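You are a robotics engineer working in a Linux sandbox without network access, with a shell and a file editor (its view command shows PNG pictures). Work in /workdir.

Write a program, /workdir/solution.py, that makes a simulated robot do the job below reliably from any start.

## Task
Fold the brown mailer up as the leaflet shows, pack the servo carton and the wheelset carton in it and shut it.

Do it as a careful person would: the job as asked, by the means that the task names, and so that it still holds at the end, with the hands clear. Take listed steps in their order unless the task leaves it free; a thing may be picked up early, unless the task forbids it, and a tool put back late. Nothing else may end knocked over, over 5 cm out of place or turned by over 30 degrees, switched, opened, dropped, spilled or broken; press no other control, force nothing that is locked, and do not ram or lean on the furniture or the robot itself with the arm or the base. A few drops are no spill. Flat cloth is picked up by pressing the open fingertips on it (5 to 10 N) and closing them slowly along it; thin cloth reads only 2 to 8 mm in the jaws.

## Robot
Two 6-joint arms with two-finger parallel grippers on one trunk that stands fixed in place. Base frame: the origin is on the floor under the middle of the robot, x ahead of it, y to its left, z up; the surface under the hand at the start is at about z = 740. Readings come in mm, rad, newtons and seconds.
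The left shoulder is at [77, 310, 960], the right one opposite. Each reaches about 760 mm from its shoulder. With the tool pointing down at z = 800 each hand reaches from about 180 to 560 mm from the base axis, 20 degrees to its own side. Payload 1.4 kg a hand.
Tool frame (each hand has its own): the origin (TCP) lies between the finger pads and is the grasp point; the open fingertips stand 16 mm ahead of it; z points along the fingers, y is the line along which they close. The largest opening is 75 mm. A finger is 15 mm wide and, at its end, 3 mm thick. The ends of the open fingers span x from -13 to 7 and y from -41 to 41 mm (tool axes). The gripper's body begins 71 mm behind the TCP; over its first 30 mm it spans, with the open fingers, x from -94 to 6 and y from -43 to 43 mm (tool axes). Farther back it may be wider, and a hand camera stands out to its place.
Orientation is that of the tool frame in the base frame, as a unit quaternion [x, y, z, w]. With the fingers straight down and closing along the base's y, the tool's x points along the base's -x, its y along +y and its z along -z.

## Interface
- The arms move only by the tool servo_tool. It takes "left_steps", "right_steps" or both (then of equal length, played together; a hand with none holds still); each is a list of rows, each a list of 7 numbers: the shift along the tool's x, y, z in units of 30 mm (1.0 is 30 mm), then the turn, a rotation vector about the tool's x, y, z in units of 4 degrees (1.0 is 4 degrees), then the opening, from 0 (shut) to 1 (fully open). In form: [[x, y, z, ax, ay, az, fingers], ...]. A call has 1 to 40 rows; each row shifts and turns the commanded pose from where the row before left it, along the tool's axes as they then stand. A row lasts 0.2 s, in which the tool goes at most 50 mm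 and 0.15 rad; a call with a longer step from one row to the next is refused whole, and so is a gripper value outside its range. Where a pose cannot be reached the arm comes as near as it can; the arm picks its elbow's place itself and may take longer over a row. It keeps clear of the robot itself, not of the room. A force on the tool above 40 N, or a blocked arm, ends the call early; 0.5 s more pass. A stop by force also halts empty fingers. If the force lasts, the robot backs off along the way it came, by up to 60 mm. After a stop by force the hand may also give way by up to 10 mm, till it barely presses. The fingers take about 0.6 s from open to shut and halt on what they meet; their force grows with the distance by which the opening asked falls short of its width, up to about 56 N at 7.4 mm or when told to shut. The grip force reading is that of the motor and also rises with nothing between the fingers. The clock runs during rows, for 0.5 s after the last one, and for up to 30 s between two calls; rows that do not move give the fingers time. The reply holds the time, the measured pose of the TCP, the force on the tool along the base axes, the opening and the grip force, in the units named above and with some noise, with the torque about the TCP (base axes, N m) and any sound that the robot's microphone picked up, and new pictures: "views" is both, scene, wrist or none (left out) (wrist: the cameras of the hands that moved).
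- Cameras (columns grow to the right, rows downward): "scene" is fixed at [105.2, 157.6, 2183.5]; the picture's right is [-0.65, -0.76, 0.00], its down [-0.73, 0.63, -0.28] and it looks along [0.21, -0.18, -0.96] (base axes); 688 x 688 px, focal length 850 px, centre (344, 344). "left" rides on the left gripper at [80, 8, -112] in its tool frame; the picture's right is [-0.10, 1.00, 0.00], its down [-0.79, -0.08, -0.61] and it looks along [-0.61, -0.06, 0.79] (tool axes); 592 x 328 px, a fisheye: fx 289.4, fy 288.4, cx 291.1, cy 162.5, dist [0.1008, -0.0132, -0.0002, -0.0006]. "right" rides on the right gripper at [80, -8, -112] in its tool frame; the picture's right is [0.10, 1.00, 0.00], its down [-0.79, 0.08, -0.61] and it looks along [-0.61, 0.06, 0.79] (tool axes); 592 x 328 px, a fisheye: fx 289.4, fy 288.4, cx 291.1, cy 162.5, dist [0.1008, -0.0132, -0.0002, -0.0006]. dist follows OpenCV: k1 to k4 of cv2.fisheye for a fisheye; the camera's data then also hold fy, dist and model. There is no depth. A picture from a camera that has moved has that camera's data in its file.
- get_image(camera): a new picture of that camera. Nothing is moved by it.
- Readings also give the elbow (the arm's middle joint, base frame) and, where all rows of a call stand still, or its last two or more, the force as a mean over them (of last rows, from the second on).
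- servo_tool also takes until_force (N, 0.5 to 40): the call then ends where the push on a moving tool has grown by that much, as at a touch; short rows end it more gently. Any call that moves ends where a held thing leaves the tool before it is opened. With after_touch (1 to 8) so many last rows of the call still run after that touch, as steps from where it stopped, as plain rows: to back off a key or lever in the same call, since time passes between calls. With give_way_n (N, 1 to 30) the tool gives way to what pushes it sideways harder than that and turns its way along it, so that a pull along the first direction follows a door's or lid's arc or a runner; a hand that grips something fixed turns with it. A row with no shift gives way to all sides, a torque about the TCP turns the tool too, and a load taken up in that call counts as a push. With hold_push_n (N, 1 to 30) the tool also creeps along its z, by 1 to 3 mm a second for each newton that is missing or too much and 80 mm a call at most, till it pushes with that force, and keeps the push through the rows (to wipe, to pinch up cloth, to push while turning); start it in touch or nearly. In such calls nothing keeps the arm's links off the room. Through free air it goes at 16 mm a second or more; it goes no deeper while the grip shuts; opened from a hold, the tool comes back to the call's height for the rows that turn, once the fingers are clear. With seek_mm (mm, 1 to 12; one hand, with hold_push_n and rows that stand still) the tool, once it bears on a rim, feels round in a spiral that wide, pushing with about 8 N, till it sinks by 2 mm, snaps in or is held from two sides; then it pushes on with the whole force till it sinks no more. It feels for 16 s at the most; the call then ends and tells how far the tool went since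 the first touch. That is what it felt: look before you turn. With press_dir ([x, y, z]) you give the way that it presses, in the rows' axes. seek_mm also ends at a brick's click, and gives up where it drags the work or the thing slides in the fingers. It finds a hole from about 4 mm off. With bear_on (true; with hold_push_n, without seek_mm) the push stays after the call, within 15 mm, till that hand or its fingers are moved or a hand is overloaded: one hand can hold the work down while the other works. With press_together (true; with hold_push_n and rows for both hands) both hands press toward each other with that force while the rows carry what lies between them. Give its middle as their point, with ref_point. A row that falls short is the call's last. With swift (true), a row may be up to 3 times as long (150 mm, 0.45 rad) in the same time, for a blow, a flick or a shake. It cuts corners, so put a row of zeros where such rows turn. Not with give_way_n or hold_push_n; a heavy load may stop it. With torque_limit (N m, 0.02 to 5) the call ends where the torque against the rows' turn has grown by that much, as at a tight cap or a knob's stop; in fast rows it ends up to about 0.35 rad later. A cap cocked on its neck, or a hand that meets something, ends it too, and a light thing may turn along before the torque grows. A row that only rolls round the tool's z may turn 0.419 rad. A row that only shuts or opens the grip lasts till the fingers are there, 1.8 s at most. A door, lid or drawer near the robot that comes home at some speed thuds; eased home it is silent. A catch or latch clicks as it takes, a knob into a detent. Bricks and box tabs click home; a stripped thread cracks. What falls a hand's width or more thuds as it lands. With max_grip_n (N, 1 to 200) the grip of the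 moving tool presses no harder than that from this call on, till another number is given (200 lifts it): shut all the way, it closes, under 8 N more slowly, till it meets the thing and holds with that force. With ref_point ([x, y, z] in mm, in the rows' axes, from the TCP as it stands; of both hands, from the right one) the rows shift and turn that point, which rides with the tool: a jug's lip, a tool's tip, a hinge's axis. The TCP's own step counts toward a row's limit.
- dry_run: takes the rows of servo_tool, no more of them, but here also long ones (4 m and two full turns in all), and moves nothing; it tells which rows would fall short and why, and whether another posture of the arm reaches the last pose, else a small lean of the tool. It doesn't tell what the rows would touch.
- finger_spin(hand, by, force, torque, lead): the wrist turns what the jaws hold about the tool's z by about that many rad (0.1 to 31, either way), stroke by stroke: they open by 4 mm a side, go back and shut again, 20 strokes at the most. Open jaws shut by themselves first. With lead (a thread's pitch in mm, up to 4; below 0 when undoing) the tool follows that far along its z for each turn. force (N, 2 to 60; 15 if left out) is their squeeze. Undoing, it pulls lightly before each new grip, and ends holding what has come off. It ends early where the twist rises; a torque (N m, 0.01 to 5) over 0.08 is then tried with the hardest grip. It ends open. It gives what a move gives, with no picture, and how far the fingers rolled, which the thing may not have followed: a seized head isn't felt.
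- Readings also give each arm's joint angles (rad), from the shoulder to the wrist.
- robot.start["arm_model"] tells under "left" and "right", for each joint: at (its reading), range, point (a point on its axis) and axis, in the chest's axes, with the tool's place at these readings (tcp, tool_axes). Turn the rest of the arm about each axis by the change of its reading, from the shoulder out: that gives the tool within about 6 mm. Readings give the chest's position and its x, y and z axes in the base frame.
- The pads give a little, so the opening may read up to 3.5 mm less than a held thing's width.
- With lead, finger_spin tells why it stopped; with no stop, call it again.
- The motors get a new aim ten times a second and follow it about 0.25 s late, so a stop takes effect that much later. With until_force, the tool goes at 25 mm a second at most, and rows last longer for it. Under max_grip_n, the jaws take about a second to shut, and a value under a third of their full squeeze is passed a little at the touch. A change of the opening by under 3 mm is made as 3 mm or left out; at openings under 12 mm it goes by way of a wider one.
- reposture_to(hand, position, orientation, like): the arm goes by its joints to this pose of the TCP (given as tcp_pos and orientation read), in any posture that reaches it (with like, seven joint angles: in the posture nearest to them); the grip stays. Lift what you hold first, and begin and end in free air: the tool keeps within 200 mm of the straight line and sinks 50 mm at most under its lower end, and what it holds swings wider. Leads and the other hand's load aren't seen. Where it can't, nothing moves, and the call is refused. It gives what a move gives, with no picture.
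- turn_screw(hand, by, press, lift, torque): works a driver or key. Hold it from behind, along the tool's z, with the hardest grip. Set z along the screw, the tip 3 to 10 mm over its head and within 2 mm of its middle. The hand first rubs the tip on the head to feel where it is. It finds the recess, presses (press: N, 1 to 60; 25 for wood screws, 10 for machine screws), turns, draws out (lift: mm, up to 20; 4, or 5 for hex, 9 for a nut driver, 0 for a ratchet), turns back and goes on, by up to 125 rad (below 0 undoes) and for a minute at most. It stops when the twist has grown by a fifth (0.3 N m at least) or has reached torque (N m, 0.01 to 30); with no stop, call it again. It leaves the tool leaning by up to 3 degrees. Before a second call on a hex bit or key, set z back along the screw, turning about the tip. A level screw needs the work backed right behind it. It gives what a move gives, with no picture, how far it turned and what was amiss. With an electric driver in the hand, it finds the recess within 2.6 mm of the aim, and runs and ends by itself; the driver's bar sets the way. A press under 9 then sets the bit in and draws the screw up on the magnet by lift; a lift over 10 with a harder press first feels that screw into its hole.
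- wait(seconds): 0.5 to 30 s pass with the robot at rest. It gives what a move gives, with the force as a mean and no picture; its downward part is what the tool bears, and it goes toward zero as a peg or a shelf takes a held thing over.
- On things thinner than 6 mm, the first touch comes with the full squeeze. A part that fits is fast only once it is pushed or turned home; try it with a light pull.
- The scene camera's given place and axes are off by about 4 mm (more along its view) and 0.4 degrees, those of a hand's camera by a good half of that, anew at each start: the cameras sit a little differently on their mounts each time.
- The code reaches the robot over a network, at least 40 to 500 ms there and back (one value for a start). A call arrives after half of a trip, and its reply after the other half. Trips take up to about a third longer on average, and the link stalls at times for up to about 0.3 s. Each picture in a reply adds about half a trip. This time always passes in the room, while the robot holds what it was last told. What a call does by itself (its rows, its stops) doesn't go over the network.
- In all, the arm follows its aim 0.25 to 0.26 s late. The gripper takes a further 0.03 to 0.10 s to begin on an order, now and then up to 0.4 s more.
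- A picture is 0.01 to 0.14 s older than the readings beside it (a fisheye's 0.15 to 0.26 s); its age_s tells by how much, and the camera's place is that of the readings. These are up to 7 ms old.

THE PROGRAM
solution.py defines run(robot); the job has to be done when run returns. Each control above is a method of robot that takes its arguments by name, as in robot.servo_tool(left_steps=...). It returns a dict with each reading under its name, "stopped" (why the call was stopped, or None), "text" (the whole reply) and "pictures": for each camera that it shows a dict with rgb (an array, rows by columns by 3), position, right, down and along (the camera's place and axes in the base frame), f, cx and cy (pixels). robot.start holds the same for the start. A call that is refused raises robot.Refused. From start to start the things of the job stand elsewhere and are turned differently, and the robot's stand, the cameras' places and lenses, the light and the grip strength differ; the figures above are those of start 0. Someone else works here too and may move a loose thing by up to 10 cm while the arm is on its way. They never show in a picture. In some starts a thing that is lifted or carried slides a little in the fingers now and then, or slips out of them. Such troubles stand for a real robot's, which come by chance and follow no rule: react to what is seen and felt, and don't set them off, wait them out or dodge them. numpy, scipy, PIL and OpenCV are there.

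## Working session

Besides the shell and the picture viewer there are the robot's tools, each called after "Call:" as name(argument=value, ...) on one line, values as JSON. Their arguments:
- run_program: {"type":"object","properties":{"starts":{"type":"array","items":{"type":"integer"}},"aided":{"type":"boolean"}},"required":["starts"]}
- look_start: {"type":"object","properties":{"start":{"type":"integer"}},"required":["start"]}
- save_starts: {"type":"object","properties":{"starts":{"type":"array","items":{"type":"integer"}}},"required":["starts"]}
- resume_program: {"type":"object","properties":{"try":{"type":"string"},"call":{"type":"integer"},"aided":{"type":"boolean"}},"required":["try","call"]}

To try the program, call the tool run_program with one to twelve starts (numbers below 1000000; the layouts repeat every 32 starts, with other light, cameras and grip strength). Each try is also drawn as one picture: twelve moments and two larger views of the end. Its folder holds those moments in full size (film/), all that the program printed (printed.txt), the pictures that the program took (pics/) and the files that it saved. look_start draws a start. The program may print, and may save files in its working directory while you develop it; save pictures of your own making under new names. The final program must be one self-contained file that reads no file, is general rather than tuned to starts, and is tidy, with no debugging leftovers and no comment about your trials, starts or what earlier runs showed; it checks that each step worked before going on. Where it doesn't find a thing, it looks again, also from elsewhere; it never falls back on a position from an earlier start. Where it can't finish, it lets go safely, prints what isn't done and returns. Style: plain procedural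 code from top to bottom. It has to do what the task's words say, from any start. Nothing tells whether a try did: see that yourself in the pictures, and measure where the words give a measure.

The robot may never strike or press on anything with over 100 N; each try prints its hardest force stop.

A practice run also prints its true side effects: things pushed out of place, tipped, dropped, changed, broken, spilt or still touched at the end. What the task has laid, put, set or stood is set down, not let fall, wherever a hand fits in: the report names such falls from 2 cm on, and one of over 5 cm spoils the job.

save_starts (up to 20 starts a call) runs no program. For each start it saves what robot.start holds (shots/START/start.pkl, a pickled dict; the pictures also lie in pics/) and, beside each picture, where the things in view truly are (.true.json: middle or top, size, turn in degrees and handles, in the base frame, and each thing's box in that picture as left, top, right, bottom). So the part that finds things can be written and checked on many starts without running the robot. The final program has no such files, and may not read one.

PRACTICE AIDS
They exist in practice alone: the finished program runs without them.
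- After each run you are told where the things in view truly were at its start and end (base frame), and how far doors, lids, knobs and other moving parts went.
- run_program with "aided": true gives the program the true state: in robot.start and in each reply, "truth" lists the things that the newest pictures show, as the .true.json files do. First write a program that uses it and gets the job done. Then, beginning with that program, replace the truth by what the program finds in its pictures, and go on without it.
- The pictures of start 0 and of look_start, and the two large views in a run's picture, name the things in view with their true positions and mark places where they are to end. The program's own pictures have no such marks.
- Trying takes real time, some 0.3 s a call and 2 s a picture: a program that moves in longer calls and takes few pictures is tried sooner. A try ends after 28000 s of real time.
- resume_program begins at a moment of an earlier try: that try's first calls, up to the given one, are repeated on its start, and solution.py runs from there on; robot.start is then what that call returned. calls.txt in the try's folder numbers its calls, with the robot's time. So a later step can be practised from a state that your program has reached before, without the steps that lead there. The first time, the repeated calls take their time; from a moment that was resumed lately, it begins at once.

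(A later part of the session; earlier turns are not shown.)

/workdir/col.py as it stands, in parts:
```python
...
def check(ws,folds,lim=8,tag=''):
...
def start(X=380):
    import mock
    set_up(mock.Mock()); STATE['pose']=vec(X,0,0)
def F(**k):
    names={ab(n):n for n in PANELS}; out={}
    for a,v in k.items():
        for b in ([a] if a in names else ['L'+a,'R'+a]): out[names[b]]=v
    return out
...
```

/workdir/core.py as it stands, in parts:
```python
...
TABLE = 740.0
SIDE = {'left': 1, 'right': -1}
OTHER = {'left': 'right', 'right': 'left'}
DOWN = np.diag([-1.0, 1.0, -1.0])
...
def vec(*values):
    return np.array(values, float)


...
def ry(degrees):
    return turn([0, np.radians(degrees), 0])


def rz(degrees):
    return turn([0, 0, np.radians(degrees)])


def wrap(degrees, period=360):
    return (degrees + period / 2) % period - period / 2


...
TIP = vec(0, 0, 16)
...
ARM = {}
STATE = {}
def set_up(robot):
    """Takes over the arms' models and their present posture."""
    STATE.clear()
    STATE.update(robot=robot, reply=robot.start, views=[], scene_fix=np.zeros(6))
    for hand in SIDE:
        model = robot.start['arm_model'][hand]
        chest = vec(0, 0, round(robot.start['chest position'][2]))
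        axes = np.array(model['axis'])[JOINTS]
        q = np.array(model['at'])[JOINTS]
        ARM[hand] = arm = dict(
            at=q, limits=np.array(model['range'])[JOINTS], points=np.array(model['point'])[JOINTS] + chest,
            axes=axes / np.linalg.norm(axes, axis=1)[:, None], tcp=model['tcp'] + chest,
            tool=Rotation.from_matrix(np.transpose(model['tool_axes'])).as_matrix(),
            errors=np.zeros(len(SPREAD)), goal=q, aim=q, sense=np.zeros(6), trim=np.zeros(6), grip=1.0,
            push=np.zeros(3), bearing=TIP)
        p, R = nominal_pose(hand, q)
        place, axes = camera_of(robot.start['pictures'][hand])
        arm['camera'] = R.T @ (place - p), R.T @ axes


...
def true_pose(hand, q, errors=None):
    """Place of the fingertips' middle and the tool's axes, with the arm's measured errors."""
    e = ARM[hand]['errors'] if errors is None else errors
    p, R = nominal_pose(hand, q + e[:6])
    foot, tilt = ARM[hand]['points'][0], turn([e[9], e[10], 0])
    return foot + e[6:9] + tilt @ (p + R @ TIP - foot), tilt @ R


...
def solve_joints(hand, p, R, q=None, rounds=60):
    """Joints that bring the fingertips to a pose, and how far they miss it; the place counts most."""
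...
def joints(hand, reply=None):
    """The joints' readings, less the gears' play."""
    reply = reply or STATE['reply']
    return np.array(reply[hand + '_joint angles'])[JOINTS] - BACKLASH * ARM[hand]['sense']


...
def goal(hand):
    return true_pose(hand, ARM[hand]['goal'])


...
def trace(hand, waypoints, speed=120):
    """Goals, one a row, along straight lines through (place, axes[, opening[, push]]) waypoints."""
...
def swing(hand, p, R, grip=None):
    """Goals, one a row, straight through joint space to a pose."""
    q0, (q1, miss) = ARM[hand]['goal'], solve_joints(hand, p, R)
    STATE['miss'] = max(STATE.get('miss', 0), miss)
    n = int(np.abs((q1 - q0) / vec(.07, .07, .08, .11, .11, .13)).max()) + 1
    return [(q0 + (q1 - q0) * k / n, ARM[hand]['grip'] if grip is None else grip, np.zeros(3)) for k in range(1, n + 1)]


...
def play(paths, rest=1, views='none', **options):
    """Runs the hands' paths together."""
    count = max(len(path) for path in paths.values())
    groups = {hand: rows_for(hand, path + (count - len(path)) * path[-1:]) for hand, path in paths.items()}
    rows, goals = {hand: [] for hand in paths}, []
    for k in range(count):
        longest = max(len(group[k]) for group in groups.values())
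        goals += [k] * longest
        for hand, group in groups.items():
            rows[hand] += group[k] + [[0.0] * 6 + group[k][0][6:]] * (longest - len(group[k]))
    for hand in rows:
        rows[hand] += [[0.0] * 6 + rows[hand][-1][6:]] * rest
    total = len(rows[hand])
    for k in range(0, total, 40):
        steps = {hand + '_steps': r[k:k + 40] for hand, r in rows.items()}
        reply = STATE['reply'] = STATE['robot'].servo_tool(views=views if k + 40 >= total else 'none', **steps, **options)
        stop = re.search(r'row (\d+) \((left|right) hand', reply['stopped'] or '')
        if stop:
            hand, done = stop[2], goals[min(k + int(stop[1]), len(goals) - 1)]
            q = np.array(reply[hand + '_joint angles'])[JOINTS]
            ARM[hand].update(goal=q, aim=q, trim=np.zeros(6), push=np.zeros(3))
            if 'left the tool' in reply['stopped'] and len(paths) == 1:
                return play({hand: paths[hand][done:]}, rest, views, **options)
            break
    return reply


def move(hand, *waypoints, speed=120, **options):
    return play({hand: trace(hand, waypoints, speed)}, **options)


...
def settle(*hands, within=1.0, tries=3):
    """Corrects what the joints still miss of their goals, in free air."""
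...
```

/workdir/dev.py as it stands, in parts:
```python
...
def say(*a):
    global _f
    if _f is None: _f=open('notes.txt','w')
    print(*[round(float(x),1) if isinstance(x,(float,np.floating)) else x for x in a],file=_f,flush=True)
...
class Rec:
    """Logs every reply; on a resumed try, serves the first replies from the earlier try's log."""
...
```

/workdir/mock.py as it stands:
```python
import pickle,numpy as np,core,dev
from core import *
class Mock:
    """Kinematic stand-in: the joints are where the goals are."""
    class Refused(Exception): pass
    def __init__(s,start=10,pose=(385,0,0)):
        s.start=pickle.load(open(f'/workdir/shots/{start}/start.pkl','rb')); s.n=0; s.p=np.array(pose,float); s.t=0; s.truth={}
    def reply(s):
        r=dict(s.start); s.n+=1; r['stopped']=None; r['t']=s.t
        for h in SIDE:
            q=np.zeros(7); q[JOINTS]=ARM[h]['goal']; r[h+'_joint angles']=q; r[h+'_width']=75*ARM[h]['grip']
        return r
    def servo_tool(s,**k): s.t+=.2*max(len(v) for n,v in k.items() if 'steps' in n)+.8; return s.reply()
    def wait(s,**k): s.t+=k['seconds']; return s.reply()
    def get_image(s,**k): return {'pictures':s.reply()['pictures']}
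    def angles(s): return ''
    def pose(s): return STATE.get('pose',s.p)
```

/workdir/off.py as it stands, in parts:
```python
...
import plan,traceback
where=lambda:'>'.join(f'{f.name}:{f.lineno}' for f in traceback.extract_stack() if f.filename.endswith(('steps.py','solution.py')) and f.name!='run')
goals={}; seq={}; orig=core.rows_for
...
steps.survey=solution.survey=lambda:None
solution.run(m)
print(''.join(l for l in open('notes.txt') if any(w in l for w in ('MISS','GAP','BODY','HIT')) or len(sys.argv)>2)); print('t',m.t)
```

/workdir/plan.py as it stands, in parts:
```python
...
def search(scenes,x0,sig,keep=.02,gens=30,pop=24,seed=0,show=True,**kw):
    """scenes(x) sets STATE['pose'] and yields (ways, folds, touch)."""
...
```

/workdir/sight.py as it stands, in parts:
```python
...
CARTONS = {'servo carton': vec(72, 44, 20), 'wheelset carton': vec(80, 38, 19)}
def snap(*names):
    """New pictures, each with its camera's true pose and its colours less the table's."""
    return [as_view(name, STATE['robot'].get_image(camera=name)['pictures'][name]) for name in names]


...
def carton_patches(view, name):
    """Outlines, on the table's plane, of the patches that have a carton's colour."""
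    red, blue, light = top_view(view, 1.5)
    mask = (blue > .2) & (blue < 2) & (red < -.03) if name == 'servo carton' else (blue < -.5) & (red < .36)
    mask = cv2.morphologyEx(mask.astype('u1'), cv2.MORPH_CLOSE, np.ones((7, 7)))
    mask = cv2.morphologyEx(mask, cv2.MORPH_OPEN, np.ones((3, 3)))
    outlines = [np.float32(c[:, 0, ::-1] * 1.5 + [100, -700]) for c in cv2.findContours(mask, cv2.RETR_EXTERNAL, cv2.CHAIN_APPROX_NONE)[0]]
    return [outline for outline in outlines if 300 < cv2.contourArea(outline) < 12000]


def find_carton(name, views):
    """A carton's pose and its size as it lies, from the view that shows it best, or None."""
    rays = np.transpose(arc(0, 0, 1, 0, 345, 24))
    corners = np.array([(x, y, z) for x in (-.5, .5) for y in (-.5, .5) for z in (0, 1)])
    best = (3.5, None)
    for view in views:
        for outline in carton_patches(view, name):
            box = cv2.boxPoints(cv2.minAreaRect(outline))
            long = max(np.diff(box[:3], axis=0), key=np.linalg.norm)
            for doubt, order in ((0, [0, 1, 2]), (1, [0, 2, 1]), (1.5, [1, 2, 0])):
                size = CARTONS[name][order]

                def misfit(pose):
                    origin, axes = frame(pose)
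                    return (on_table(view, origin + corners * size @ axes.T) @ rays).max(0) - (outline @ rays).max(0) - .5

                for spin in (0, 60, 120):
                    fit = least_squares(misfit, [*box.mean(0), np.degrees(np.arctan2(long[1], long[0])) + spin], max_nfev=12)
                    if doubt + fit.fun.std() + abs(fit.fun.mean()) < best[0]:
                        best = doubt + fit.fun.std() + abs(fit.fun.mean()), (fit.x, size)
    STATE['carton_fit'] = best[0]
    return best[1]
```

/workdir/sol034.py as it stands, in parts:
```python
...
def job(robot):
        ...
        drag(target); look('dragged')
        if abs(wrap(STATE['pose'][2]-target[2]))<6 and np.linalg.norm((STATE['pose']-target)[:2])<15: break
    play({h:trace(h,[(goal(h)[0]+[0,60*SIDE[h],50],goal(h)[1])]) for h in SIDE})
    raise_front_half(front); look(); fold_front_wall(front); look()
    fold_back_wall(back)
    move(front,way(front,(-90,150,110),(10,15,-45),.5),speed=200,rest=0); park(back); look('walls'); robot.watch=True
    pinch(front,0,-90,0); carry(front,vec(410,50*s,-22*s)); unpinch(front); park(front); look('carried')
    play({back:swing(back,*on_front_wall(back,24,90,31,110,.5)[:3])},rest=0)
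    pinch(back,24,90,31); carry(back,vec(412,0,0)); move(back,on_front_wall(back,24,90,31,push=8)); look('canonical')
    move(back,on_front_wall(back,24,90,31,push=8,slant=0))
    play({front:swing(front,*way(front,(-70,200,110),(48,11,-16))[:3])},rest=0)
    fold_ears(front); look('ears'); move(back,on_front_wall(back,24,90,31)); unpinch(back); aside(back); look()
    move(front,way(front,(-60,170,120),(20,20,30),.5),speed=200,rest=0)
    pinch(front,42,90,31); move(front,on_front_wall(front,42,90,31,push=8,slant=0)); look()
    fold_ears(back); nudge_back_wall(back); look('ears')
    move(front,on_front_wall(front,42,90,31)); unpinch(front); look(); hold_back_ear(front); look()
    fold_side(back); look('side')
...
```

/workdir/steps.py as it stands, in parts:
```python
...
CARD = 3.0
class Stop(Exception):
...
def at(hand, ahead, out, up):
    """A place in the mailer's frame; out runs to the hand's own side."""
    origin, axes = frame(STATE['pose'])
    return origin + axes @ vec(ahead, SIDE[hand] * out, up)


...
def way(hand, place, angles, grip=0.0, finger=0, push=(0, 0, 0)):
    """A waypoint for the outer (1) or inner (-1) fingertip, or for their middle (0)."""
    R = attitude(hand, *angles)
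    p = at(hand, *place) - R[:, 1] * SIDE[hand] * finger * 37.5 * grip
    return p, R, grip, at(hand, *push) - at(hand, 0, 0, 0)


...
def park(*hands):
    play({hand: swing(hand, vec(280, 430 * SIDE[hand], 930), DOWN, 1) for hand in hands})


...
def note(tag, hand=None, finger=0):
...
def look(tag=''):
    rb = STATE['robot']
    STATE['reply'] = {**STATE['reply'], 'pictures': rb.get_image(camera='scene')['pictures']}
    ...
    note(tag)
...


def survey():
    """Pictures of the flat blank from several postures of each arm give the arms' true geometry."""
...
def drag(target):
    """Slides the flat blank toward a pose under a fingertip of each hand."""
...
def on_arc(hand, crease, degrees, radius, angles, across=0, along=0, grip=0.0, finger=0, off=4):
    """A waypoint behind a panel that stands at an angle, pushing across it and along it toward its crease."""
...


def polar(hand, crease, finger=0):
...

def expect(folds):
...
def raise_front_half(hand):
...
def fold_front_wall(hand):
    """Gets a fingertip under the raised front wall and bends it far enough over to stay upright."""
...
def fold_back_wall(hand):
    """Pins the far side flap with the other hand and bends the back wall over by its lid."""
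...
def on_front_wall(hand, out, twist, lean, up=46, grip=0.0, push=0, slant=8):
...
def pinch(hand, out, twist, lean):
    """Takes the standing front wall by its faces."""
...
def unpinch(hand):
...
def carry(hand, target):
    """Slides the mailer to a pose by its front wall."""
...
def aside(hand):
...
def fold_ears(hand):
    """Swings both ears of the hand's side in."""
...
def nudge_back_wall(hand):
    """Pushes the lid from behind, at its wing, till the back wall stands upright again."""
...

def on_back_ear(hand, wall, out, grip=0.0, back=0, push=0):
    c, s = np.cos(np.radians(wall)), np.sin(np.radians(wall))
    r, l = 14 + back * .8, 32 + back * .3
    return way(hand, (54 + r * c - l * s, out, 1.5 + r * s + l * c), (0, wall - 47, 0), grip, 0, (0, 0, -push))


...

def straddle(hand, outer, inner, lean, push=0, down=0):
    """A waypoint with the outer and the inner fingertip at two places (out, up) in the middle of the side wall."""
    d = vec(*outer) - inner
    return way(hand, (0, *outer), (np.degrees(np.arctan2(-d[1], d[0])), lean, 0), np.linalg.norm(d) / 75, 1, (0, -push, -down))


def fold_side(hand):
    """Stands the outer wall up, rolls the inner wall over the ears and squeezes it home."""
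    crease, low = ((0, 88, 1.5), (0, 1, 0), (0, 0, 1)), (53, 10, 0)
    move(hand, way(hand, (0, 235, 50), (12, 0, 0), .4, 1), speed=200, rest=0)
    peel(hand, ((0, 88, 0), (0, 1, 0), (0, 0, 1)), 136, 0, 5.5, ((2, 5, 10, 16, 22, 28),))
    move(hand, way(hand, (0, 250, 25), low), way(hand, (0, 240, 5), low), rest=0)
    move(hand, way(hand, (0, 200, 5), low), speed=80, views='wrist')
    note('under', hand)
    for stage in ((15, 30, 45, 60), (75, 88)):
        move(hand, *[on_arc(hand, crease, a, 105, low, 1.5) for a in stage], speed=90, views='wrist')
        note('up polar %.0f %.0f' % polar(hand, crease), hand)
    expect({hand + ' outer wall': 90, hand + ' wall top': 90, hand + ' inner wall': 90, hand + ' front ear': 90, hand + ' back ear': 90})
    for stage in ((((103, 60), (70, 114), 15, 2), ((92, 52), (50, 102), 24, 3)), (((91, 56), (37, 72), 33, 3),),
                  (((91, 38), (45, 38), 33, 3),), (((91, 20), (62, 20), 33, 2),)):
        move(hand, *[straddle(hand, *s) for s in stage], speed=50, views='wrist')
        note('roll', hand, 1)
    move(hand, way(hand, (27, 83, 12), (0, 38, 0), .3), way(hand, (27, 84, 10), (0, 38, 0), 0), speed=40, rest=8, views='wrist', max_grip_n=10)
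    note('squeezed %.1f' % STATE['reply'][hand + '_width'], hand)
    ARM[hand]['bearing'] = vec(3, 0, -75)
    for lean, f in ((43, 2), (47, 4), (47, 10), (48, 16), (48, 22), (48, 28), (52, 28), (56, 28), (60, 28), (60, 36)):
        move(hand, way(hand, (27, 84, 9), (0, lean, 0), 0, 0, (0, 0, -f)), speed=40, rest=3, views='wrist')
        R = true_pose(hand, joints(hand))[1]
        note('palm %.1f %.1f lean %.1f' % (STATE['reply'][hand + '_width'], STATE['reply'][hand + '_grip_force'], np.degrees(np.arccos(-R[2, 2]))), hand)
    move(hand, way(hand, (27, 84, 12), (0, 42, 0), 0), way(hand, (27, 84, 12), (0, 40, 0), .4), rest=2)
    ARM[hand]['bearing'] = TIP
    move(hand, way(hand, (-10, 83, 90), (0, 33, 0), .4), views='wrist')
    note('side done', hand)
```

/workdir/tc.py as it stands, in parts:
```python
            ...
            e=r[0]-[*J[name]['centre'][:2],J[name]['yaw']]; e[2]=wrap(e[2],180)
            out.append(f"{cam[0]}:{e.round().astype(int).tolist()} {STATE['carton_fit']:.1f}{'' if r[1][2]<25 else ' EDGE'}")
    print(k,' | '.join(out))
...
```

View /workdir/v/a.png

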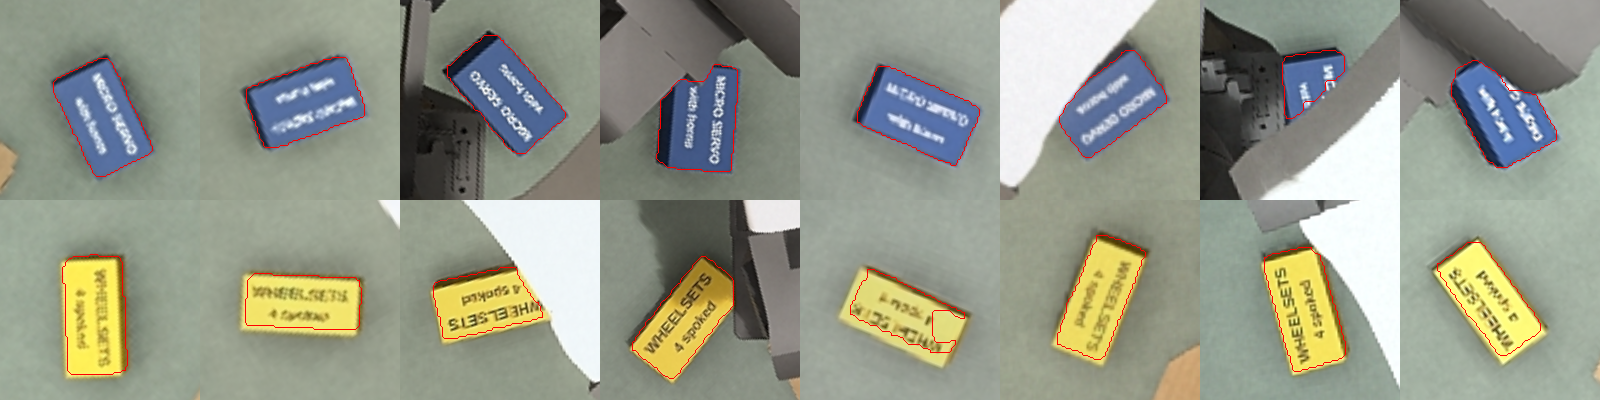

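```bash
cd /workdir && python3 - <<'E'
s=open('sight.py').read()
s=s.replace("""    mask = (blue > .2) & (blue < 2) & (red < -.03) if name == 'servo carton' else (blue < -.5) & (red < .36)
""","""    mask = (blue - red > .2) & (blue > .08) if name == 'servo carton' else (blue + 1.2 * red < -.16) & (blue < -.2)
""")
s=s.replace("- (outline @ rays).max(0) - .5","- (outline @ rays).max(0)")
s=s.replace("""                    if doubt + fit.fun.std() + abs(fit.fun.mean()) < best[0]:
                        best = doubt + fit.fun.std() + abs(fit.fun.mean()), (fit.x, size)""","""                    error = doubt + fit.fun.std() + max(abs(fit.fun.mean() - 1) - 2, 0)
                    if error < best[0]:
                        best = error, (fit.x, size); STATE['mean']=fit.fun.mean()""")
s=s.replace("best = (3.5, None)","best = (2.5, None)")
open('sight.py','w').write(s)
E
sed -i "s/{STATE\['carton_fit'\]:.1f}/{STATE['carton_fit']:.1f} {STATE['mean']:.1f}/" tc.py; python3 tc.py
```

```text
0 s:[10, 1, 0] 0.6 0.9 | l:[1, 6, -1] 1.2 2.2 | s:[9, -1, 1] 0.8 0.7 | r:[-18, -11, 2] 0.7 2.9
1 s:None | l:[-16, 3, 4] 0.5 1.6 | s:[-3, -5, -1] 0.7 -0.6 | r:[-6, -16, -4] 0.7 -0.1
2 s:[1, 0, 0] 0.7 1.4 | l:[-8, -2, -4] 1.2 2.3 | s:[1, 4, -1] 0.6 0.8 | r:[-2, -4, 1] 0.6 1.7
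3 s:[12, 1, 0] 0.7 0.8 | l:None | s:[11, -1, 1] 0.7 0.4 | r:[-3, 1, -2] 1.6 1.7
4 s:None | l:[-1, -3, 2] 0.7 1.4 | s:[4, 6, 0] 0.9 0.5 | r:[7, -2, -1] 1.3 1.5
5 s:[-8, -1, -1] 0.8 1.4 | l:[1, -10, 1] 0.8 1.9 | s:None | r:None
6 s:[-6, 19, 0] 0.8 0.5 | l:None | s:[-6, 10, 0] 0.7 0.1 | r:None
7 s:[14, -13, 0] 0.6 0.8 | l:None | s:None | r:[-17, -1, -2] 0.7 2.7
8 s:None | l:[7, -25, 3] 0.8 0.3 | s:[-2, 0, -1] 0.6 1.0 | r:[-4, -3, 2] 1.0 1.7
9 s:None | l:[0, -11, 1] 0.8 1.2 | s:[-7, -2, 0] 0.6 0.8 | r:[-28, 3, -5] 0.8 1.8
10 s:None | l:None | s:[11, -9, 1] 1.6 1.4 | r:[0, -12, -2] 0.9 0.8
11 s:None | l:[11, -24, 1] 0.6 2.1 | s:[5, 3, -1] 0.8 0.5 | r:None
12 s:None | l:[15, -19, -3] 0.8 1.5 | s:[-2, 4, -1] 0.9 1.0 | r:[-25, -1, -3] 2.3 3.9
13 s:[-4, -7, 0] 0.5 0.2 | l:[-4, -11, -2] 1.1 3.0 | s:None | r:[31, 24, -2] 2.2 1.3
14 s:[-10, 2, 0] 0.7 0.5 | l:[-12, -14, 0] 0.8 1.5 | s:None | r:[-12, -2, 0] 0.6 1.8
15 s:[-5, 10, 1] 1.2 1.7 | l:None | s:[-6, 6, -1] 0.8 0.5 | r:None
16 s:[3, 2, -2] 0.6 -0.1 | l:None | s:[3, -3, -2] 0.9 0.1 | r:[-13, -7, 0] 1.0 2.0
17 s:[9, 8, 0] 0.9 1.1 | l:None | s:[9, 6, 0] 0.8 1.2 | r:None
18 s:None | l:[22, 13, 6] 0.9 1.1 | s:[-3, 3, 1] 1.0 0.6 | r:[0, -8, -4] 2.2 2.0
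19 s:None | l:[0, -1, 3] 0.4 0.9 | s:[7, 10, 1] 1.1 0.3 | r:[11, -11, 4] 0.6 -0.1
20 s:[1, -5, -3] 0.7 0.2 | l:None | s:[-6, -8, 0] 0.9 -0.1 | r:None
21 s:None | l:None | s:[-5, -4, 0] 0.9 1.0 | r:None
22 s:None | l:[-9, 0, 4] 1.0 1.6 | s:[-5, 2, 1] 0.9 1.3 | r:None
23 s:[-3, 6, 1] 0.6 0.5 | l:[13, 8, 0] 0.9 1.2 | s:[-2, 7, -2] 0.6 1.6 | r:None
24 s:None | l:[12, -20, -2] 0.4 0.9 | s:[3, 4, 2] 1.3 1.4 | r:[0, -9, 2] 1.0 1.5
25 s:[-4, -7, 1] 0.7 1.2 | l:[-26, -6, -1] 1.2 3.1 | s:[-4, -5, 1] 0.6 0.5 | r:None
26 s:None | l:[15, -2, -1] 0.7 1.5 | s:[3, 1, 0] 0.7 0.8 | r:[-2, -1, 0] 0.5 1.3
27 s:None | l:[-5, -18, -2] 0.9 2.6 | s:[-1, -3, 1] 1.2 1.1 | r:[4, 15, -3] 0.8 0.8
28 s:None | l:[-8, 5, 0] 0.7 2.2 | s:[-10, -3, -1] 0.8 0.6 | r:None
29 s:None | l:[13, -3, 1] 0.8 1.0 | s:None | r:[-9, 3, -1] 0.8 1.4
30 s:None | l:[-23, -28, 1] 2.4 3.7 | s:[-2, -7, 0] 0.8 0.3 | r:None
31 s:None | l:[12, -6, 2] 0.8 1.3 | s:[-13, -7, 1] 0.8 0.3 | r:[3, 11, 0] 1.1 1.8
0.04438471794128418
```

```bash
cd /workdir && cat > t.py <<'E'
from plan import *
import sys
start()
def scenes(x):
    STATE['pose']=vec(418,0,0)
    H=way('right',(-54,48,46),(0,31,90),0.04,0,(0,0,-8))
    crease=((58,77,102),(0,1,0),(-1,0,0))
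    for a in (0,40,80,120,150):
        ang=x[:3]+a/150*(x[3:6]-x[:3])
        w=on_arc('left',crease,a,35,ang,2,off=6)
        f=F(FW=90,BW=88,lid=3,FE=90,BE=90,OW=90,WT=90,IW=90); f['left lid wing']=a
        yield {'right':H,'left':w},f,{'left':'LLW','right':'FW!'}
x0={'a':[55,-8,0,60,-2,-38],'b':[0,60,105,0,60,60],'c':[70,0,10,70,0,-30]}[sys.argv[2]]
search(scenes,x0,[10,12,15]*2,seed=int(sys.argv[1]),gens=22,pop=20,keep=.02)
E
(python3 t.py 0 a > /tmp/a.txt &  python3 t.py 0 b > /tmp/b.txt; wait; cat /tmp/a.txt /tmp/b.txt)
```

```text
best 0.1 [55, -8, 0, 60, -2, -38]
0 r[33, 28, 115, 19, 64, -53] outer-tip:FW0 outer:FW0 inner-tip:FW0 inner:FW0 | l[5, 64, 54, 69, 35, -2] outer-tip:LLW0 outer:LLW2 inner-tip:LLW0 inner:LLW2 | gap148 tip/tool
0 r[33, 28, 115, 19, 64, -53] outer-tip:FW0 outer:FW0 inner-tip:FW0 inner:FW0 | l[5, 46, 90, 34, 34, 17] outer-tip:LLW0 inner-tip:LLW0 | gap135 tip/tool
0 r[33, 28, 115, 19, 64, -53] outer-tip:FW0 outer:FW0 inner-tip:FW0 inner:FW0 | l[7, 35, 113, 1, 38, 40] outer-tip:LLW1 inner-tip:LLW0 | gap115 tip/tool
0 r[33, 28, 115, 19, 64, -53] outer-tip:FW0 outer:FW0 inner-tip:FW0 inner:FW0 | l[12, 31, 126, -23, 48, 59] outer-tip:LLW3 inner-tip:LLW2 | gap96 tip/tool
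0 r[33, 28, 115, 19, 64, -53] outer-tip:FW0 outer:FW0 inner-tip:FW0 inner:FW0 | l[16, 30, 131, -34, 57, 70] outer-tip:LLW1 inner-tip:LLW0 inner:LLW6 | gap75 tool/tool
best 0.5 [7, 67, 101, -1, 60, 47]
2 r[33, 28, 115, 19, 64, -53] outer-tip:FW0 outer:FW0 inner-tip:FW0 inner:FW0 | l[5, 60, 60, 80, 24, -104] inner-tip:LLW4 inner:LLW6 | gap148 tip/tool
0 r[33, 28, 115, 19, 64, -53] outer-tip:FW0 outer:FW0 inner-tip:FW0 inner:FW0 | l[6, 36, 103, 25, 26, -67] outer-tip:LLW6 inner-tip:LLW4 | gap134 tip/tool
0 r[33, 28, 115, 19, 64, -53] outer-tip:FW0 outer:FW0 inner-tip:FW0 inner:FW0 | l[12, 24, 126, -14, 38, -37] outer-tip:LLW3 inner-tip:LLW2 | gap112 tip/tip
0 r[33, 28, 115, 19, 64, -53] outer-tip:FW0 outer:FW0 inner-tip:FW0 inner:FW0 | l[21, 21, 135, -31, 58, -19] outer-tip:LLW1 inner-tip:LLW1 | gap81 tool/tool
0 r[33, 28, 115, 19, 64, -53] outer-tip:FW0 outer:FW0 inner-tip:FW0 inner:FW0 | l[27, 21, 134, -34, 73, -11] outer-tip:LLW0 outer:LLW6 inner-tip:LLW1 | gap51 tool/tool
```

```bash
cd /workdir && python3 - <<'E'
s=open('core.py').read()
s=s.replace("""        stop = re.search(""","""        STATE['heard'] += re.findall('heard: (.*)', reply['text'])
        stop = re.search(""")
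s=s.replace("views=[], scene_fix","views=[], heard=[], scene_fix")
open('core.py','w').write(s)
s=open('steps.py').read()
i=s.index("    ARM[hand]['bearing'] = vec(3, 0, -75)")
s=s[:i]+'''    ARM[hand]['bearing'] = vec(3, 0, -75)
    for newtons in (8, 16, 22, 27, 31, 34):
        move(hand, way(hand, (27, 84, 12), (0, 51, 0), 0, 0, (0, 0, -newtons)), speed=40, rest=3, views='wrist')
        R = true_pose(hand, joints(hand))[1]
        note('palm %.1f %.1f lean %.1f' % (STATE['reply'][hand + '_width'], STATE['reply'][hand + '_grip_force'], np.degrees(np.arccos(-R[2, 2]))), hand)
        if 'click' in str(STATE['heard']) and newtons > 20:
            break
    move(hand, way(hand, (27, 84, 13), (0, 50, 0), 0), way(hand, (27, 84, 14), (0, 46, 0), .4), rest=2)
    ARM[hand]['bearing'] = TIP
    move(hand, way(hand, (0, 85, 90), (0, 36, 0), .4), views='wrist')
    note('side done', hand)
    if 'click' not in str(STATE['heard']) and hasattr(STATE['robot'], 'fresh'):
        raise Stop('no click')


def locate(name):
    """Looks for a carton from above and, failing that, from both hands in several places."""
    for spot in (None, (280, 430), (300, 250), (420, 300), (200, 330)):
        if spot:
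            play({hand: swing(hand, vec(spot[0], spot[1] * s, 1020), DOWN, 1) for hand, s in SIDE.items()}, rest=2)
        found = find_carton(name, snap('scene')) or find_carton(name, snap(*SIDE))
        if found:
            return found
    raise Stop(f'the {name} is nowhere to be seen')


def over_carton(hand, pose, lean, height):
    """A waypoint across a carton's width, of the two the one that suits the arm better."""
    def strain(R):
        q, miss = solve_joints(hand, p, R)
        return miss + abs(q[5]) + abs(q[3])
    p = vec(pose[0], pose[1], TABLE + height)
    return p, min((rz(pose[2] + half) @ ry(-lean) @ DOWN for half in (0, 180)), key=strain)


def take(name, lean, found=None):
    """Grips a carton where a close look shows it; gives the hand, the grip's height and the carton's size."""
    for _ in range(6):
        pose, size = found or locate(name)
        hand = 'left' if pose[1] > 0 else 'right'
        play({hand: swing(hand, *over_carton(hand, pose, lean, size[2] + 65), 1)}, rest=2)
        found = find_carton(name, snap(hand))
        note('hover %s %s' % (pose, found), hand)
        if not found or np.linalg.norm((found[0] - pose)[:2]) > 25 or abs(wrap(found[0][2] - pose[2], 180)) > 25:
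            continue
        (pose, size), found = found, None
        p, R = over_carton(hand, pose, lean, size[2] - 12)
        move(hand, (p + [0, 0, 30], R), (p, R), speed=100, rest=0)
        settle(hand, within=2, tries=1)
        width = move(hand, (p, R, 0), rest=6, max_grip_n=10, views='wrist')[hand + '_width']
        note('took %.1f %.1f' % (width, STATE['reply'][hand + '_grip_force']), hand)
        if abs(width - size[1] + 1) < 5:
            return hand, size
        move(hand, (p, R, 1), (p + [0, 0, 90], R), rest=0)
        park(hand)
    raise Stop(f'the {name} could not be gripped')


def put_down(hand, size, p, R):
    """Lowers the carton to its place and lets go; tells whether it was still in the hand."""
    move(hand, (p + [0, 0, 12], R), speed=100, rest=0)
    width = move(hand, (p - [0, 0, 2], R), speed=30, views='wrist')[hand + '_width']
    note('put %.1f' % width, hand)
    move(hand, (p - [0, 0, 2], R, (size[1] + 9) / 75), rest=2)
    move(hand, (p + [0, 0, 95], R), speed=100, rest=0)
    return width > size[1] - 6


def set_aside(name):
    """Takes a carton out of the way of the blank's flaps; gives where it then lies."""
    for _ in range(4):
        hand, size = take(name, 20)
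        (p, R), spot = goal(hand), vec(400, 400 * SIDE[hand], 0)
        there, axes = over_carton(hand, spot, 20, size[2] - 12)
        move(hand, (p + [0, 0, 25], R), speed=60, rest=0)
        move(hand, (there + [0, 0, 25], axes), speed=120, rest=0)
        done = put_down(hand, size, there, axes)
        park(hand)
        if done:
            return spot, size
    raise Stop(f'the {name} keeps slipping')


def pack(name, found):
    """Lays a carton into its half of the box."""
    hand, size = take(name, 32, found)
    (p, R), (there, axes, *_) = goal(hand), way(hand, (3, 29, CARD + size[2] - 12), (0, 32, 0))
    move(hand, (p + [0, 0, 25], R), speed=60, rest=0)
    move(hand, (at(hand, 0, 230, 35), axes), (at(hand, 0, 150, 95), axes), (there + [0, 0, 85], axes), speed=120, rest=0)
    settle(hand, within=2, tries=1)
    put_down(hand, size, there, axes)


def fold_wing(hand):
    """Bends the lid's wing far enough over to stay square."""
    crease, first, last = ((58, 77, 102), (0, 1, 0), (-1, 0, 0)), vec(55, -8, 0), vec(60, -2, -38)
    angles = {a: first + a / 150 * (last - first) for a in range(0, 161, 20)}
    move(hand, on_arc(hand, crease, 0, 105, first, off=24), speed=160, rest=0)
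    move(hand, on_arc(hand, crease, 0, 37, first, off=24), rest=0)
    for part in ((20, 40, 60), (80, 100), (120, 140), (160,)):
        move(hand, *[on_arc(hand, crease, a, 35, angles[a], 2.5, off=6) for a in part], speed=60, views='wrist')
        note('wing polar %.0f %.0f' % polar(hand, crease), hand)
    STATE['robot'].wait(seconds=5)
    move(hand, *[on_arc(hand, crease, a, 35, angles[a], off=6) for a in (140, 100, 60)], way(hand, (20, 180, 110), angles[60]), views='wrist')
    expect({hand + ' lid wing': 85})
    note('wing done', hand)


def on_lid(lid, radius, tuck=None, off=3):
    """A place (ahead, up) on the lid's outer face, or on the tuck flap's."""
    def along(degrees):
        return vec(-np.sin(np.radians(degrees)), np.cos(np.radians(degrees)))
    if tuck is None:
        return vec(54, 66.5) + radius * along(lid) + off * along(lid - 90)
    return vec(54, 66.5) + 104.5 * along(lid) + radius * along(lid + tuck) + off * along(lid + tuck - 90)


def fork(hand, rear, front, down=0):
    """A waypoint with the fingertips at two places (ahead, up), one behind the other."""
    d = rear - front
    return way(hand, (rear[0], 0, rear[1]), (np.degrees(np.arctan2(-d[1], d[0])), 15, 90), np.linalg.norm(d) / 75, 1, (0, 0, -down))


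def shut_lid(hand):
    def finger(lid, radius, off=4, newtons=0):
        ahead, up = on_lid(lid, radius, off=off)
        return way(hand, (ahead, 0, up), (0, 15, 90), 0, 0, -newtons * vec(np.cos(np.radians(lid)), 0, np.sin(np.radians(lid))))
    play({hand: swing(hand, *way(hand, (60, 180, 230), (0, 15, 90))[:3])}, rest=0)
    move(hand, way(hand, (110, 130, 200), (0, 15, 90)), finger(0, 105, 50), rest=0)
    for part in ((0, 15), (28,), (40,), (55, 70), (86,)):
        move(hand, *[finger(a, 100 - a / 4, 4, a / 35) for a in part], speed=60, views='wrist')
        note('lid %d' % part[-1], hand)
    for lid, tuck in ((86, 0), (82, 35), (76, 65), (66, 85), (54, 100), (50, 118), (62, 114)):
        move(hand, fork(hand, on_lid(lid, 77), on_lid(lid, 40, tuck), 4), speed=50, views='wrist', max_grip_n=200)
        note('fork %d %d w %.0f' % (lid, tuck, STATE['reply'][hand + '_width']), hand, 1)
    for lid in (74, 86):
        move(hand, fork(hand, on_lid(lid, 77), vec(-58, 76), 4), speed=50, views='wrist')
        note('down %d' % lid, hand, 1)
    move(hand, finger(90, 95, 15), finger(90, 95, 3, 8), speed=50, rest=10, views='wrist')
    note('pressed', hand)
    move(hand, finger(90, 95, 3), finger(90, 95, 80), speed=50, views='wrist')
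    note('shut', hand)
'''
s=s.replace("""    move(hand, way(hand, (0, 235, 50), (12, 0, 0), .4, 1), speed=200, rest=0)
""","""    STATE['heard'] = []
    move(hand, way(hand, (0, 235, 50), (12, 0, 0), .4, 1), speed=200, rest=0)
""")
i=s.index("def on_back_ear"); j=s.index("def straddle")
s=s[:i]+s[j:]
open('steps.py','w').write(s)
s=open('mock.py').read()
s=s.replace("r['stopped']=None;","r['stopped']=None; r['text']='';")
open('mock.py','w').write(s)
E
cat > solution.py <<'E'
import sys; sys.path.insert(0,'/workdir')
from steps import *
from dev import Rec
def run(robot):
    robot=Rec(robot) if hasattr(robot,'dry_run') else robot
    try: job(robot)
    except Stop as e: say('STOP',e)
def job(robot):
    set_up(robot); park('left','right'); look('start'); survey()
    lying={name:set_aside(name) for name in CARTONS}; look()
    front='left' if STATE['pose'][2]<0 else 'right'; back=OTHER[front]; s=SIDE[front]
    target=vec(388,40*s,-74*s)
    for k in range(4):
        drag(target); look('dragged')
        if abs(wrap(STATE['pose'][2]-target[2]))<6 and np.linalg.norm((STATE['pose']-target)[:2])<15: break
    play({h:trace(h,[(goal(h)[0]+[0,60*SIDE[h],50],goal(h)[1])]) for h in SIDE})
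    raise_front_half(front); look(); fold_front_wall(front); look()
    fold_back_wall(back)
    move(front,way(front,(-90,150,110),(10,15,-45),.5),speed=200,rest=0); park(back); look('walls')
    pinch(front,0,-90,0); carry(front,vec(410,50*s,-22*s)); unpinch(front); park(front); look('carried')
    play({back:swing(back,*on_front_wall(back,24,90,31,110,.5)[:3])},rest=0)
    pinch(back,24,90,31); carry(back,vec(412,0,0)); move(back,on_front_wall(back,24,90,31,push=8)); look('canonical')
    move(back,on_front_wall(back,24,90,31,push=8,slant=0))
    play({front:swing(front,*way(front,(-70,200,110),(48,11,-16))[:3])},rest=0)
    fold_ears(front); look('ears'); swap(back,front)
    fold_ears(back); nudge_back_wall(back); look('ears'); robot.watch=True
    fold_side(back); look('side'); swap(front,back)
    fold_side(front); look('side'); park(front); let_go(back); park(back); look('sides')
    for name in CARTONS:
        pack(name,lying[name]); park('left','right'); look('packed')
    take_hold(back); move(front,way(front,(0,230,130),(55,-8,0)),speed=200,rest=0); fold_wing(front); look('wing'); swap(back,front); fold_wing(back); look('wing')
    let_go(front); park('left','right'); look('wings')
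    shut_lid(back); park(back); look('end')
def let_go(hand):
    move(hand,on_front_wall(hand,*STATE['pinch'],slant=0)); unpinch(hand); aside(hand)
def take_hold(hand):
    move(hand,way(hand,(-60,170,120),(20,20,30),.5),speed=200,rest=0)
    pinch(hand,48,90,31); move(hand,on_front_wall(hand,48,90,31,push=8,slant=0)); look()
def swap(old,new):
    let_go(old); look(); take_hold(new)
E
python3 - <<'E'
s=open('/workdir/off.py').read()
s=s.replace("solution.run(m)","""def take(name,lean,found=None):
    h='left' if name[0]=='s' else 'right'; size=steps.CARTONS[name]; pose=found[0] if found else core.vec(480,300*core.SIDE[h],40)
    core.play({h:core.swing(h,*steps.over_carton(h,pose,lean,85),1)}); core.move(h,(*steps.over_carton(h,pose,lean,8),size[1]/75)); return h,size
steps.take=take
solution.run(m)""")
open('/workdir/off.py','w').write(s)
E
python3 off.py 395,34,-73 | grep -v "fold_side:33[3-9]\|fold_side:34\|fold_ears" | cut -c1-220
```

```text
73 HIT job:20>carry:260 l.arm:TF7@0/12
135 GAP job:27>fold_side:316 12.6 tip/tool row 4/5
135 HIT job:27>fold_side:316 r.fin:ROW1@4/5
136 HIT job:27>fold_side:316 r.fin:ROW2@0/2
137 HIT job:27>fold_side:318 r.fin:ROW1@1/5 r.fin:RFE0@4/5 r.fin:RBE0@4/5 r.fin:RWT0@4/5 r.fin:RIW1@4/5
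138 HIT job:27>fold_side:322 r.fin:RFE0@0/5 r.fin:RBE0@0/5 r.fin:RWT0@0/5 r.fin:RIW1@0/5 r.body:RWT0@4/5 r.body:RIW1@4/5 r.body:RFE1@4/5 r.body:ROW3@4/5 r.body:T5@4/5
139 HIT job:27>fold_side:322 r.fin:RFE0@0/5 r.fin:RBE0@0/5 r.fin:RWT0@0/5 r.fin:RIW1@0/5 r.body:RFE1@0/5 r.body:ROW3@0/5 r.body:RWT0@0/5 r.body:RIW1@0/5 r.body:T5@0/5
140 HIT job:27>fold_side:322 r.fin:RFE0@0/4 r.fin:RBE0@0/4 r.fin:RWT0@0/4 r.fin:RIW1@0/4 r.body:RFE1@0/4 r.body:ROW3@0/4 r.body:RWT0@0/4 r.body:RIW1@0/4 r.body:T5@0/4
141 HIT job:27>fold_side:322 r.fin:RFE0@0/4 r.fin:RBE0@0/4 r.fin:RWT0@0/4 r.fin:RIW1@0/4 r.body:RFE1@0/4 r.body:ROW3@0/4 r.body:RWT0@0/4 r.body:RIW1@0/4 r.body:T5@0/4
142 BODY right 163.4
142 HIT job:27>fold_side:322 r.fin:RFE0@0/3 r.fin:RBE0@0/3 r.fin:RWT0@0/3 r.fin:RIW1@0/3 r.body:RFE1@0/3 r.body:ROW3@0/3 r.body:RWT0@0/3 r.body:RIW1@0/3 r.body:T5@0/3
143 BODY right 155.8
143 HIT job:27>fold_side:322 r.fin:RFE0@0/2 r.fin:RBE0@0/2 r.fin:RWT0@0/2 r.fin:RIW1@0/2 r.body:RFE1@0/2 r.body:ROW3@0/2 r.body:RWT0@0/2 r.body:RIW1@0/2 r.body:T5@0/2
144 HIT job:27>fold_side:327 r.fin:RFE0@0/9 r.fin:RBE0@0/9 r.fin:RWT0@0/9 r.fin:RIW1@0/9 r.body:RFE2@0/9 r.body:ROW3@0/9 r.body:RWT0@0/9 r.body:RIW2@0/9 r.body:T5@0/9
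170 GAP job:28>fold_side:316 12.6 tool/tip row 4/5
170 HIT job:28>fold_side:316 l.fin:LOW1@4/5
171 HIT job:28>fold_side:316 l.fin:LOW2@0/2
172 HIT job:28>fold_side:318 l.fin:LOW1@1/5 l.fin:LFE0@4/5 l.fin:LBE0@4/5 l.fin:LWT0@4/5 l.fin:LIW1@4/5
173 HIT job:28>fold_side:322 l.fin:LFE0@0/5 l.fin:LBE0@0/5 l.fin:LWT0@0/5 l.fin:LIW1@0/5 l.body:LOW2@2/5 l.body:LWT0@4/5 l.body:LFE1@4/5 l.body:LIW1@4/5 l.body:T5@4/5
174 HIT job:28>fold_side:322 l.fin:LFE0@0/5 l.fin:LBE0@0/5 l.fin:LWT0@0/5 l.fin:LIW1@0/5 l.body:LFE1@0/5 l.body:LOW2@0/5 l.body:LWT0@0/5 l.body:LIW1@0/5 l.body:T5@0/5
175 HIT job:28>fold_side:322 l.fin:LFE0@0/4 l.fin:LBE0@0/4 l.fin:LWT0@0/4 l.fin:LIW1@0/4 l.body:LFE1@0/4 l.body:LOW2@0/4 l.body:LWT0@0/4 l.body:LIW1@0/4 l.body:T5@0/4
176 HIT job:28>fold_side:322 l.fin:LFE0@0/4 l.fin:LBE0@0/4 l.fin:LWT0@0/4 l.fin:LIW1@0/4 l.body:LFE1@0/4 l.body:LOW2@0/4 l.body:LWT0@0/4 l.body:LIW1@0/4 l.body:T5@0/4
177 BODY left 163.4
177 HIT job:28>fold_side:322 l.fin:LFE0@0/3 l.fin:LBE0@0/3 l.fin:LWT0@0/3 l.fin:LIW1@0/3 l.body:LFE1@0/3 l.body:LOW2@0/3 l.body:LWT0@0/3 l.body:LIW1@0/3 l.body:T5@0/3
178 BODY left 155.8
178 HIT job:28>fold_side:322 l.fin:LFE0@0/2 l.fin:LBE0@0/2 l.fin:LWT0@0/2 l.fin:LIW1@0/2 l.body:LFE1@0/2 l.body:LOW2@0/2 l.body:LWT0@0/2 l.body:LIW1@0/2 l.body:T5@0/2
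179 HIT job:28>fold_side:327 l.fin:LFE0@0/9 l.fin:LBE0@0/9 l.fin:LWT0@0/9 l.fin:LIW1@0/9 l.body:LFE2@0/9 l.body:LOW2@0/9 l.body:LWT0@0/9 l.body:LIW2@0/9 l.body:T5@0/9
195 HIT job:30>pack:410>put_down:383 l.fin:LIW1@0/1
218 HIT job:31>fold_wing:420 l.fin:LLW0@2/7
218 443 wing polar 49 36 l [ 30.8 100.6 101.7] f [-1.3 -2.6 -0.2] MISS 1.0
238 HIT job:31>fold_wing:420 r.fin:RLW0@2/7
238 479 wing polar 49 36 r [ 30.8 100.6 101.7] f [-1.3 -2.6 -0.2] MISS 1.0
252 HIT job:33>shut_lid:448 r.fin:TF0@8/10
253 HIT job:33>shut_lid:450 r.fin:TF0@0/7
253 511 lid 15 r [ 33.4   1.  160. ] f [-0.5 -0.1 -0.1] MISS 10.8
264 BODY right 156.4

t 544.9999999999995
```

```bash
cd /workdir && cat > t.py <<'E'
from plan import *
from steps import *
start(); STATE['pose']=vec(425,0,0); h='left'
def f(L,T): return F(FW=90,BW=90,lid=L,FE=90,BE=90,OW=90,WT=90,IW=90,LW=88,TF=T)
for ang in ((0,15,90),(-10,35,90),(0,45,90),(10,50,90),(0,35,70)):
  for L,off in ((0,40),(0,5),(20,4),(45,4),(86,4)):
    a,u=on_lid(L,100-L/4,off=off); check({h:way(h,(a,0,u),ang)},f(L,0),5,f'{ang} {L}')
for L,T in ((86, 0), (82, 35), (76, 65), (66, 85), (54, 100), (50, 118), (62, 114)):
    r,fr=on_lid(L,77),on_lid(L,40,T); d=r-fr
    check({h:fork(h,r,fr,4)},f(L,T),5,f'{L} {T} tilt {np.degrees(np.arctan2(-d[1],d[0])):.0f} w {np.linalg.norm(d):.0f}')
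E
python3 t.py
```

```text
(0, 15, 90) 0 l[33, 72, 4, 86, 77, -56] MISS13
(0, 15, 90) 0 l[35, 69, 8, 86, 78, -54] MISS9 outer-tip:lid3,TF3 outer:TF3 inner-tip:lid0,TF0 inner:TF0
(0, 15, 90) 20 l[37, 52, 44, 75, 78, -52] outer-tip:lid2 inner-tip:lid0,TF2 inner:TF3
(0, 15, 90) 45 l[39, 43, 65, 62, 78, -50] outer-tip:lid1 inner-tip:lid0
(0, 15, 90) 86 l[41, 43, 79, 48, 79, -48] outer-tip:lid0 inner-tip:lid0
(-10, 35, 90) 0 l[28, 44, 62, 49, 64, -59] inner:TF2 body:TF0
(-10, 35, 90) 0 l[30, 35, 76, 42, 65, -57] outer-tip:lid3,TF0 outer:TF0 inner-tip:lid0,TF0 inner:lid5,TF0 body:TF4
(-10, 35, 90) 20 l[33, 29, 88, 35, 66, -54] outer-tip:lid2,TF4 outer:lid4,TF4 inner-tip:lid0,TF0 inner:lid1,TF0 body:TF1
(-10, 35, 90) 45 l[35, 25, 100, 26, 67, -52] outer-tip:lid0 inner-tip:lid0 inner:lid4
(-10, 35, 90) 86 l[37, 28, 110, 13, 68, -51] outer-tip:lid0 inner-tip:lid0
(0, 45, 90) 0 l[24, 50, 53, 55, 50, -58] body:TF0
(0, 45, 90) 0 l[26, 40, 70, 47, 50, -56] outer-tip:lid3,TF3 outer:lid4,TF3 inner-tip:lid0,TF0 inner:lid3,TF0 body:TF1
(0, 45, 90) 20 l[27, 33, 84, 38, 51, -54] outer-tip:lid1 outer:lid5 inner-tip:lid0,TF2 inner:lid0,TF0 body:TF0
(0, 45, 90) 45 l[29, 28, 97, 28, 52, -51] outer-tip:lid0 inner-tip:lid0 inner:lid4
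(0, 45, 90) 86 l[31, 31, 108, 14, 53, -50] outer-tip:lid0 inner-tip:lid0
(10, 50, 90) 0 l[21, 61, 33, 70, 41, -57] body:TF4
(10, 50, 90) 0 l[23, 47, 59, 56, 41, -55] outer-tip:lid2,TF4 outer:lid5,TF4 inner-tip:lid0,TF0 inner:lid2,TF0 body:TF0
(10, 50, 90) 20 l[24, 39, 76, 46, 42, -53] outer-tip:lid0 inner-tip:lid0,TF3 inner:lid0,TF1 body:TF2
(10, 50, 90) 45 l[26, 34, 91, 35, 43, -50] outer-tip:lid0 inner-tip:lid0 inner:lid4
(10, 50, 90) 86 l[27, 36, 101, 21, 43, -49] outer-tip:lid0 inner-tip:lid0
(0, 35, 70) 0 l[28, 46, 58, 49, 68, -36] inner:TF0 body:TF3
(0, 35, 70) 0 l[30, 37, 73, 42, 69, -34] outer-tip:lid0,TF0 outer:TF0 inner-tip:lid0,TF0 inner:TF0 body:TF4
(0, 35, 70) 20 l[33, 30, 85, 35, 70, -32] outer-tip:lid0,TF1 outer:lid2,TF1 inner-tip:lid0,TF0 inner:lid2,TF0 body:TF3
(0, 35, 70) 45 l[35, 26, 98, 26, 71, -30] outer-tip:lid0 inner-tip:lid0,TF4 inner:lid2,TF2
(0, 35, 70) 86 l[37, 29, 108, 13, 72, -28] outer-tip:lid0 inner-tip:lid0
86 0 tilt 4 w 68 l[43, 40, 83, 49, 76, -46] outer-tip:lid0 inner-tip:TF0
82 35 tilt -13 w 66 l[48, 31, 102, 28, 89, -44] outer-tip:lid0 inner-tip:TF0
76 65 tilt -25 w 61 l[51, 27, 112, 14, 99, -44] outer-tip:lid0 inner-tip:TF0
66 85 tilt -27 w 54 l[51, 25, 112, 13, 101, -45] outer-tip:lid0 inner-tip:TF0
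54 100 tilt -25 w 49 l[49, 26, 106, 20, 98, -46] outer-tip:lid1 inner-tip:TF0
50 118 tilt -34 w 41 l[51, 24, 113, 9, 105, -48] outer-tip:lid1 inner-tip:TF0
62 114 tilt -43 w 43 l[55, 25, 122, -8, 113, -50] outer-tip:lid1 inner-tip:TF0
```

```bash
cd /workdir && python3 - <<'E'
s=open('steps.py').read()
s=s.replace("return way(hand, (ahead, 0, up), (0, 15, 90), 0, 0,","return way(hand, (ahead, 0, up), (12 - lid / 7.5, 35 - lid / 4.5, 90), 0, 0,")
s=s.replace("""*way(hand, (60, 180, 230), (0, 15, 90))[:3])}, rest=0)
    move(hand, way(hand, (110, 130, 200), (0, 15, 90)), finger(0, 105, 50), rest=0)""","""*way(hand, (90, 170, 160), (12, 35, 90))[:3])}, rest=0)
    move(hand, finger(0, 95, 36), rest=0)""")
s=s.replace("100 - a / 4, 4, a / 35","95 - a / 3.5, 4, a / 35")
s=s.replace("on_lid(lid, 77), on_lid(lid, 40, tuck)","on_lid(lid, 68), on_lid(lid, 37, tuck)").replace("on_lid(lid, 77), vec(-58, 76)","on_lid(lid, 68), vec(-58, 76)")
s=s.replace("way(hand, (3, 29, CARD","way(hand, (3, 27, CARD")
open('steps.py','w').write(s)
s=open('solution.py').read()
s=s.replace("vec(412,0,0)","vec(420,0,0)")
open('solution.py','w').write(s)
E
python3 off.py 395,34,-73 | grep -v "HIT.*fold_side:3[123]\|HIT.*fold_ears" | cut -c1-220
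```

```text
73 HIT job:20>carry:260 l.arm:TF7@0/12
135 GAP job:27>fold_side:316 12.6 tip/tool row 4/5
143 BODY right 161.7
170 GAP job:28>fold_side:316 12.6 tool/tip row 4/5
178 BODY left 161.7
218 HIT job:31>fold_wing:420 l.fin:LLW0@2/7
218 442 wing polar 49 36 l [ 30.8 100.7 101.7] f [-1.3 -2.6 -0.2] MISS 2.1
238 HIT job:31>fold_wing:420 r.fin:RLW0@2/7
238 479 wing polar 49 36 r [ 30.8 100.7 101.7] f [-1.3 -2.6 -0.2] MISS 2.1
252 HIT job:33>shut_lid:448 r.fin:TF0@5/8 r.body:TF0@7/8
253 HIT job:33>shut_lid:450 r.fin:TF0@0/5 r.body:TF0@2/5
253 510 lid 15 r [ 34.8   1.  154.7] f [-0.5 -0.2 -0.5] MISS 7.2
254 HIT job:33>shut_lid:450 r.body:TF1@0/2

t 542.9999999999992
```

```bash
cd /workdir && sed -i 's/(12 - lid \/ 7.5, 35 - lid \/ 4.5, 90)/(5 - lid \/ 18, 38 - lid \/ 4, 90)/; s/(90, 170, 160), (12, 35, 90)/(85, 170, 160), (5, 38, 90)/; s/finger(0, 95, 36)/finger(0, 95, 32)/; s/vec(55, -8, 0), vec(60, -2, -38)/vec(55, -3, 0), vec(60, -2, -38)/' steps.py && python3 off.py 395,34,-73 | grep "MISS" | cut -c1-220
```

```text
(no output)
```

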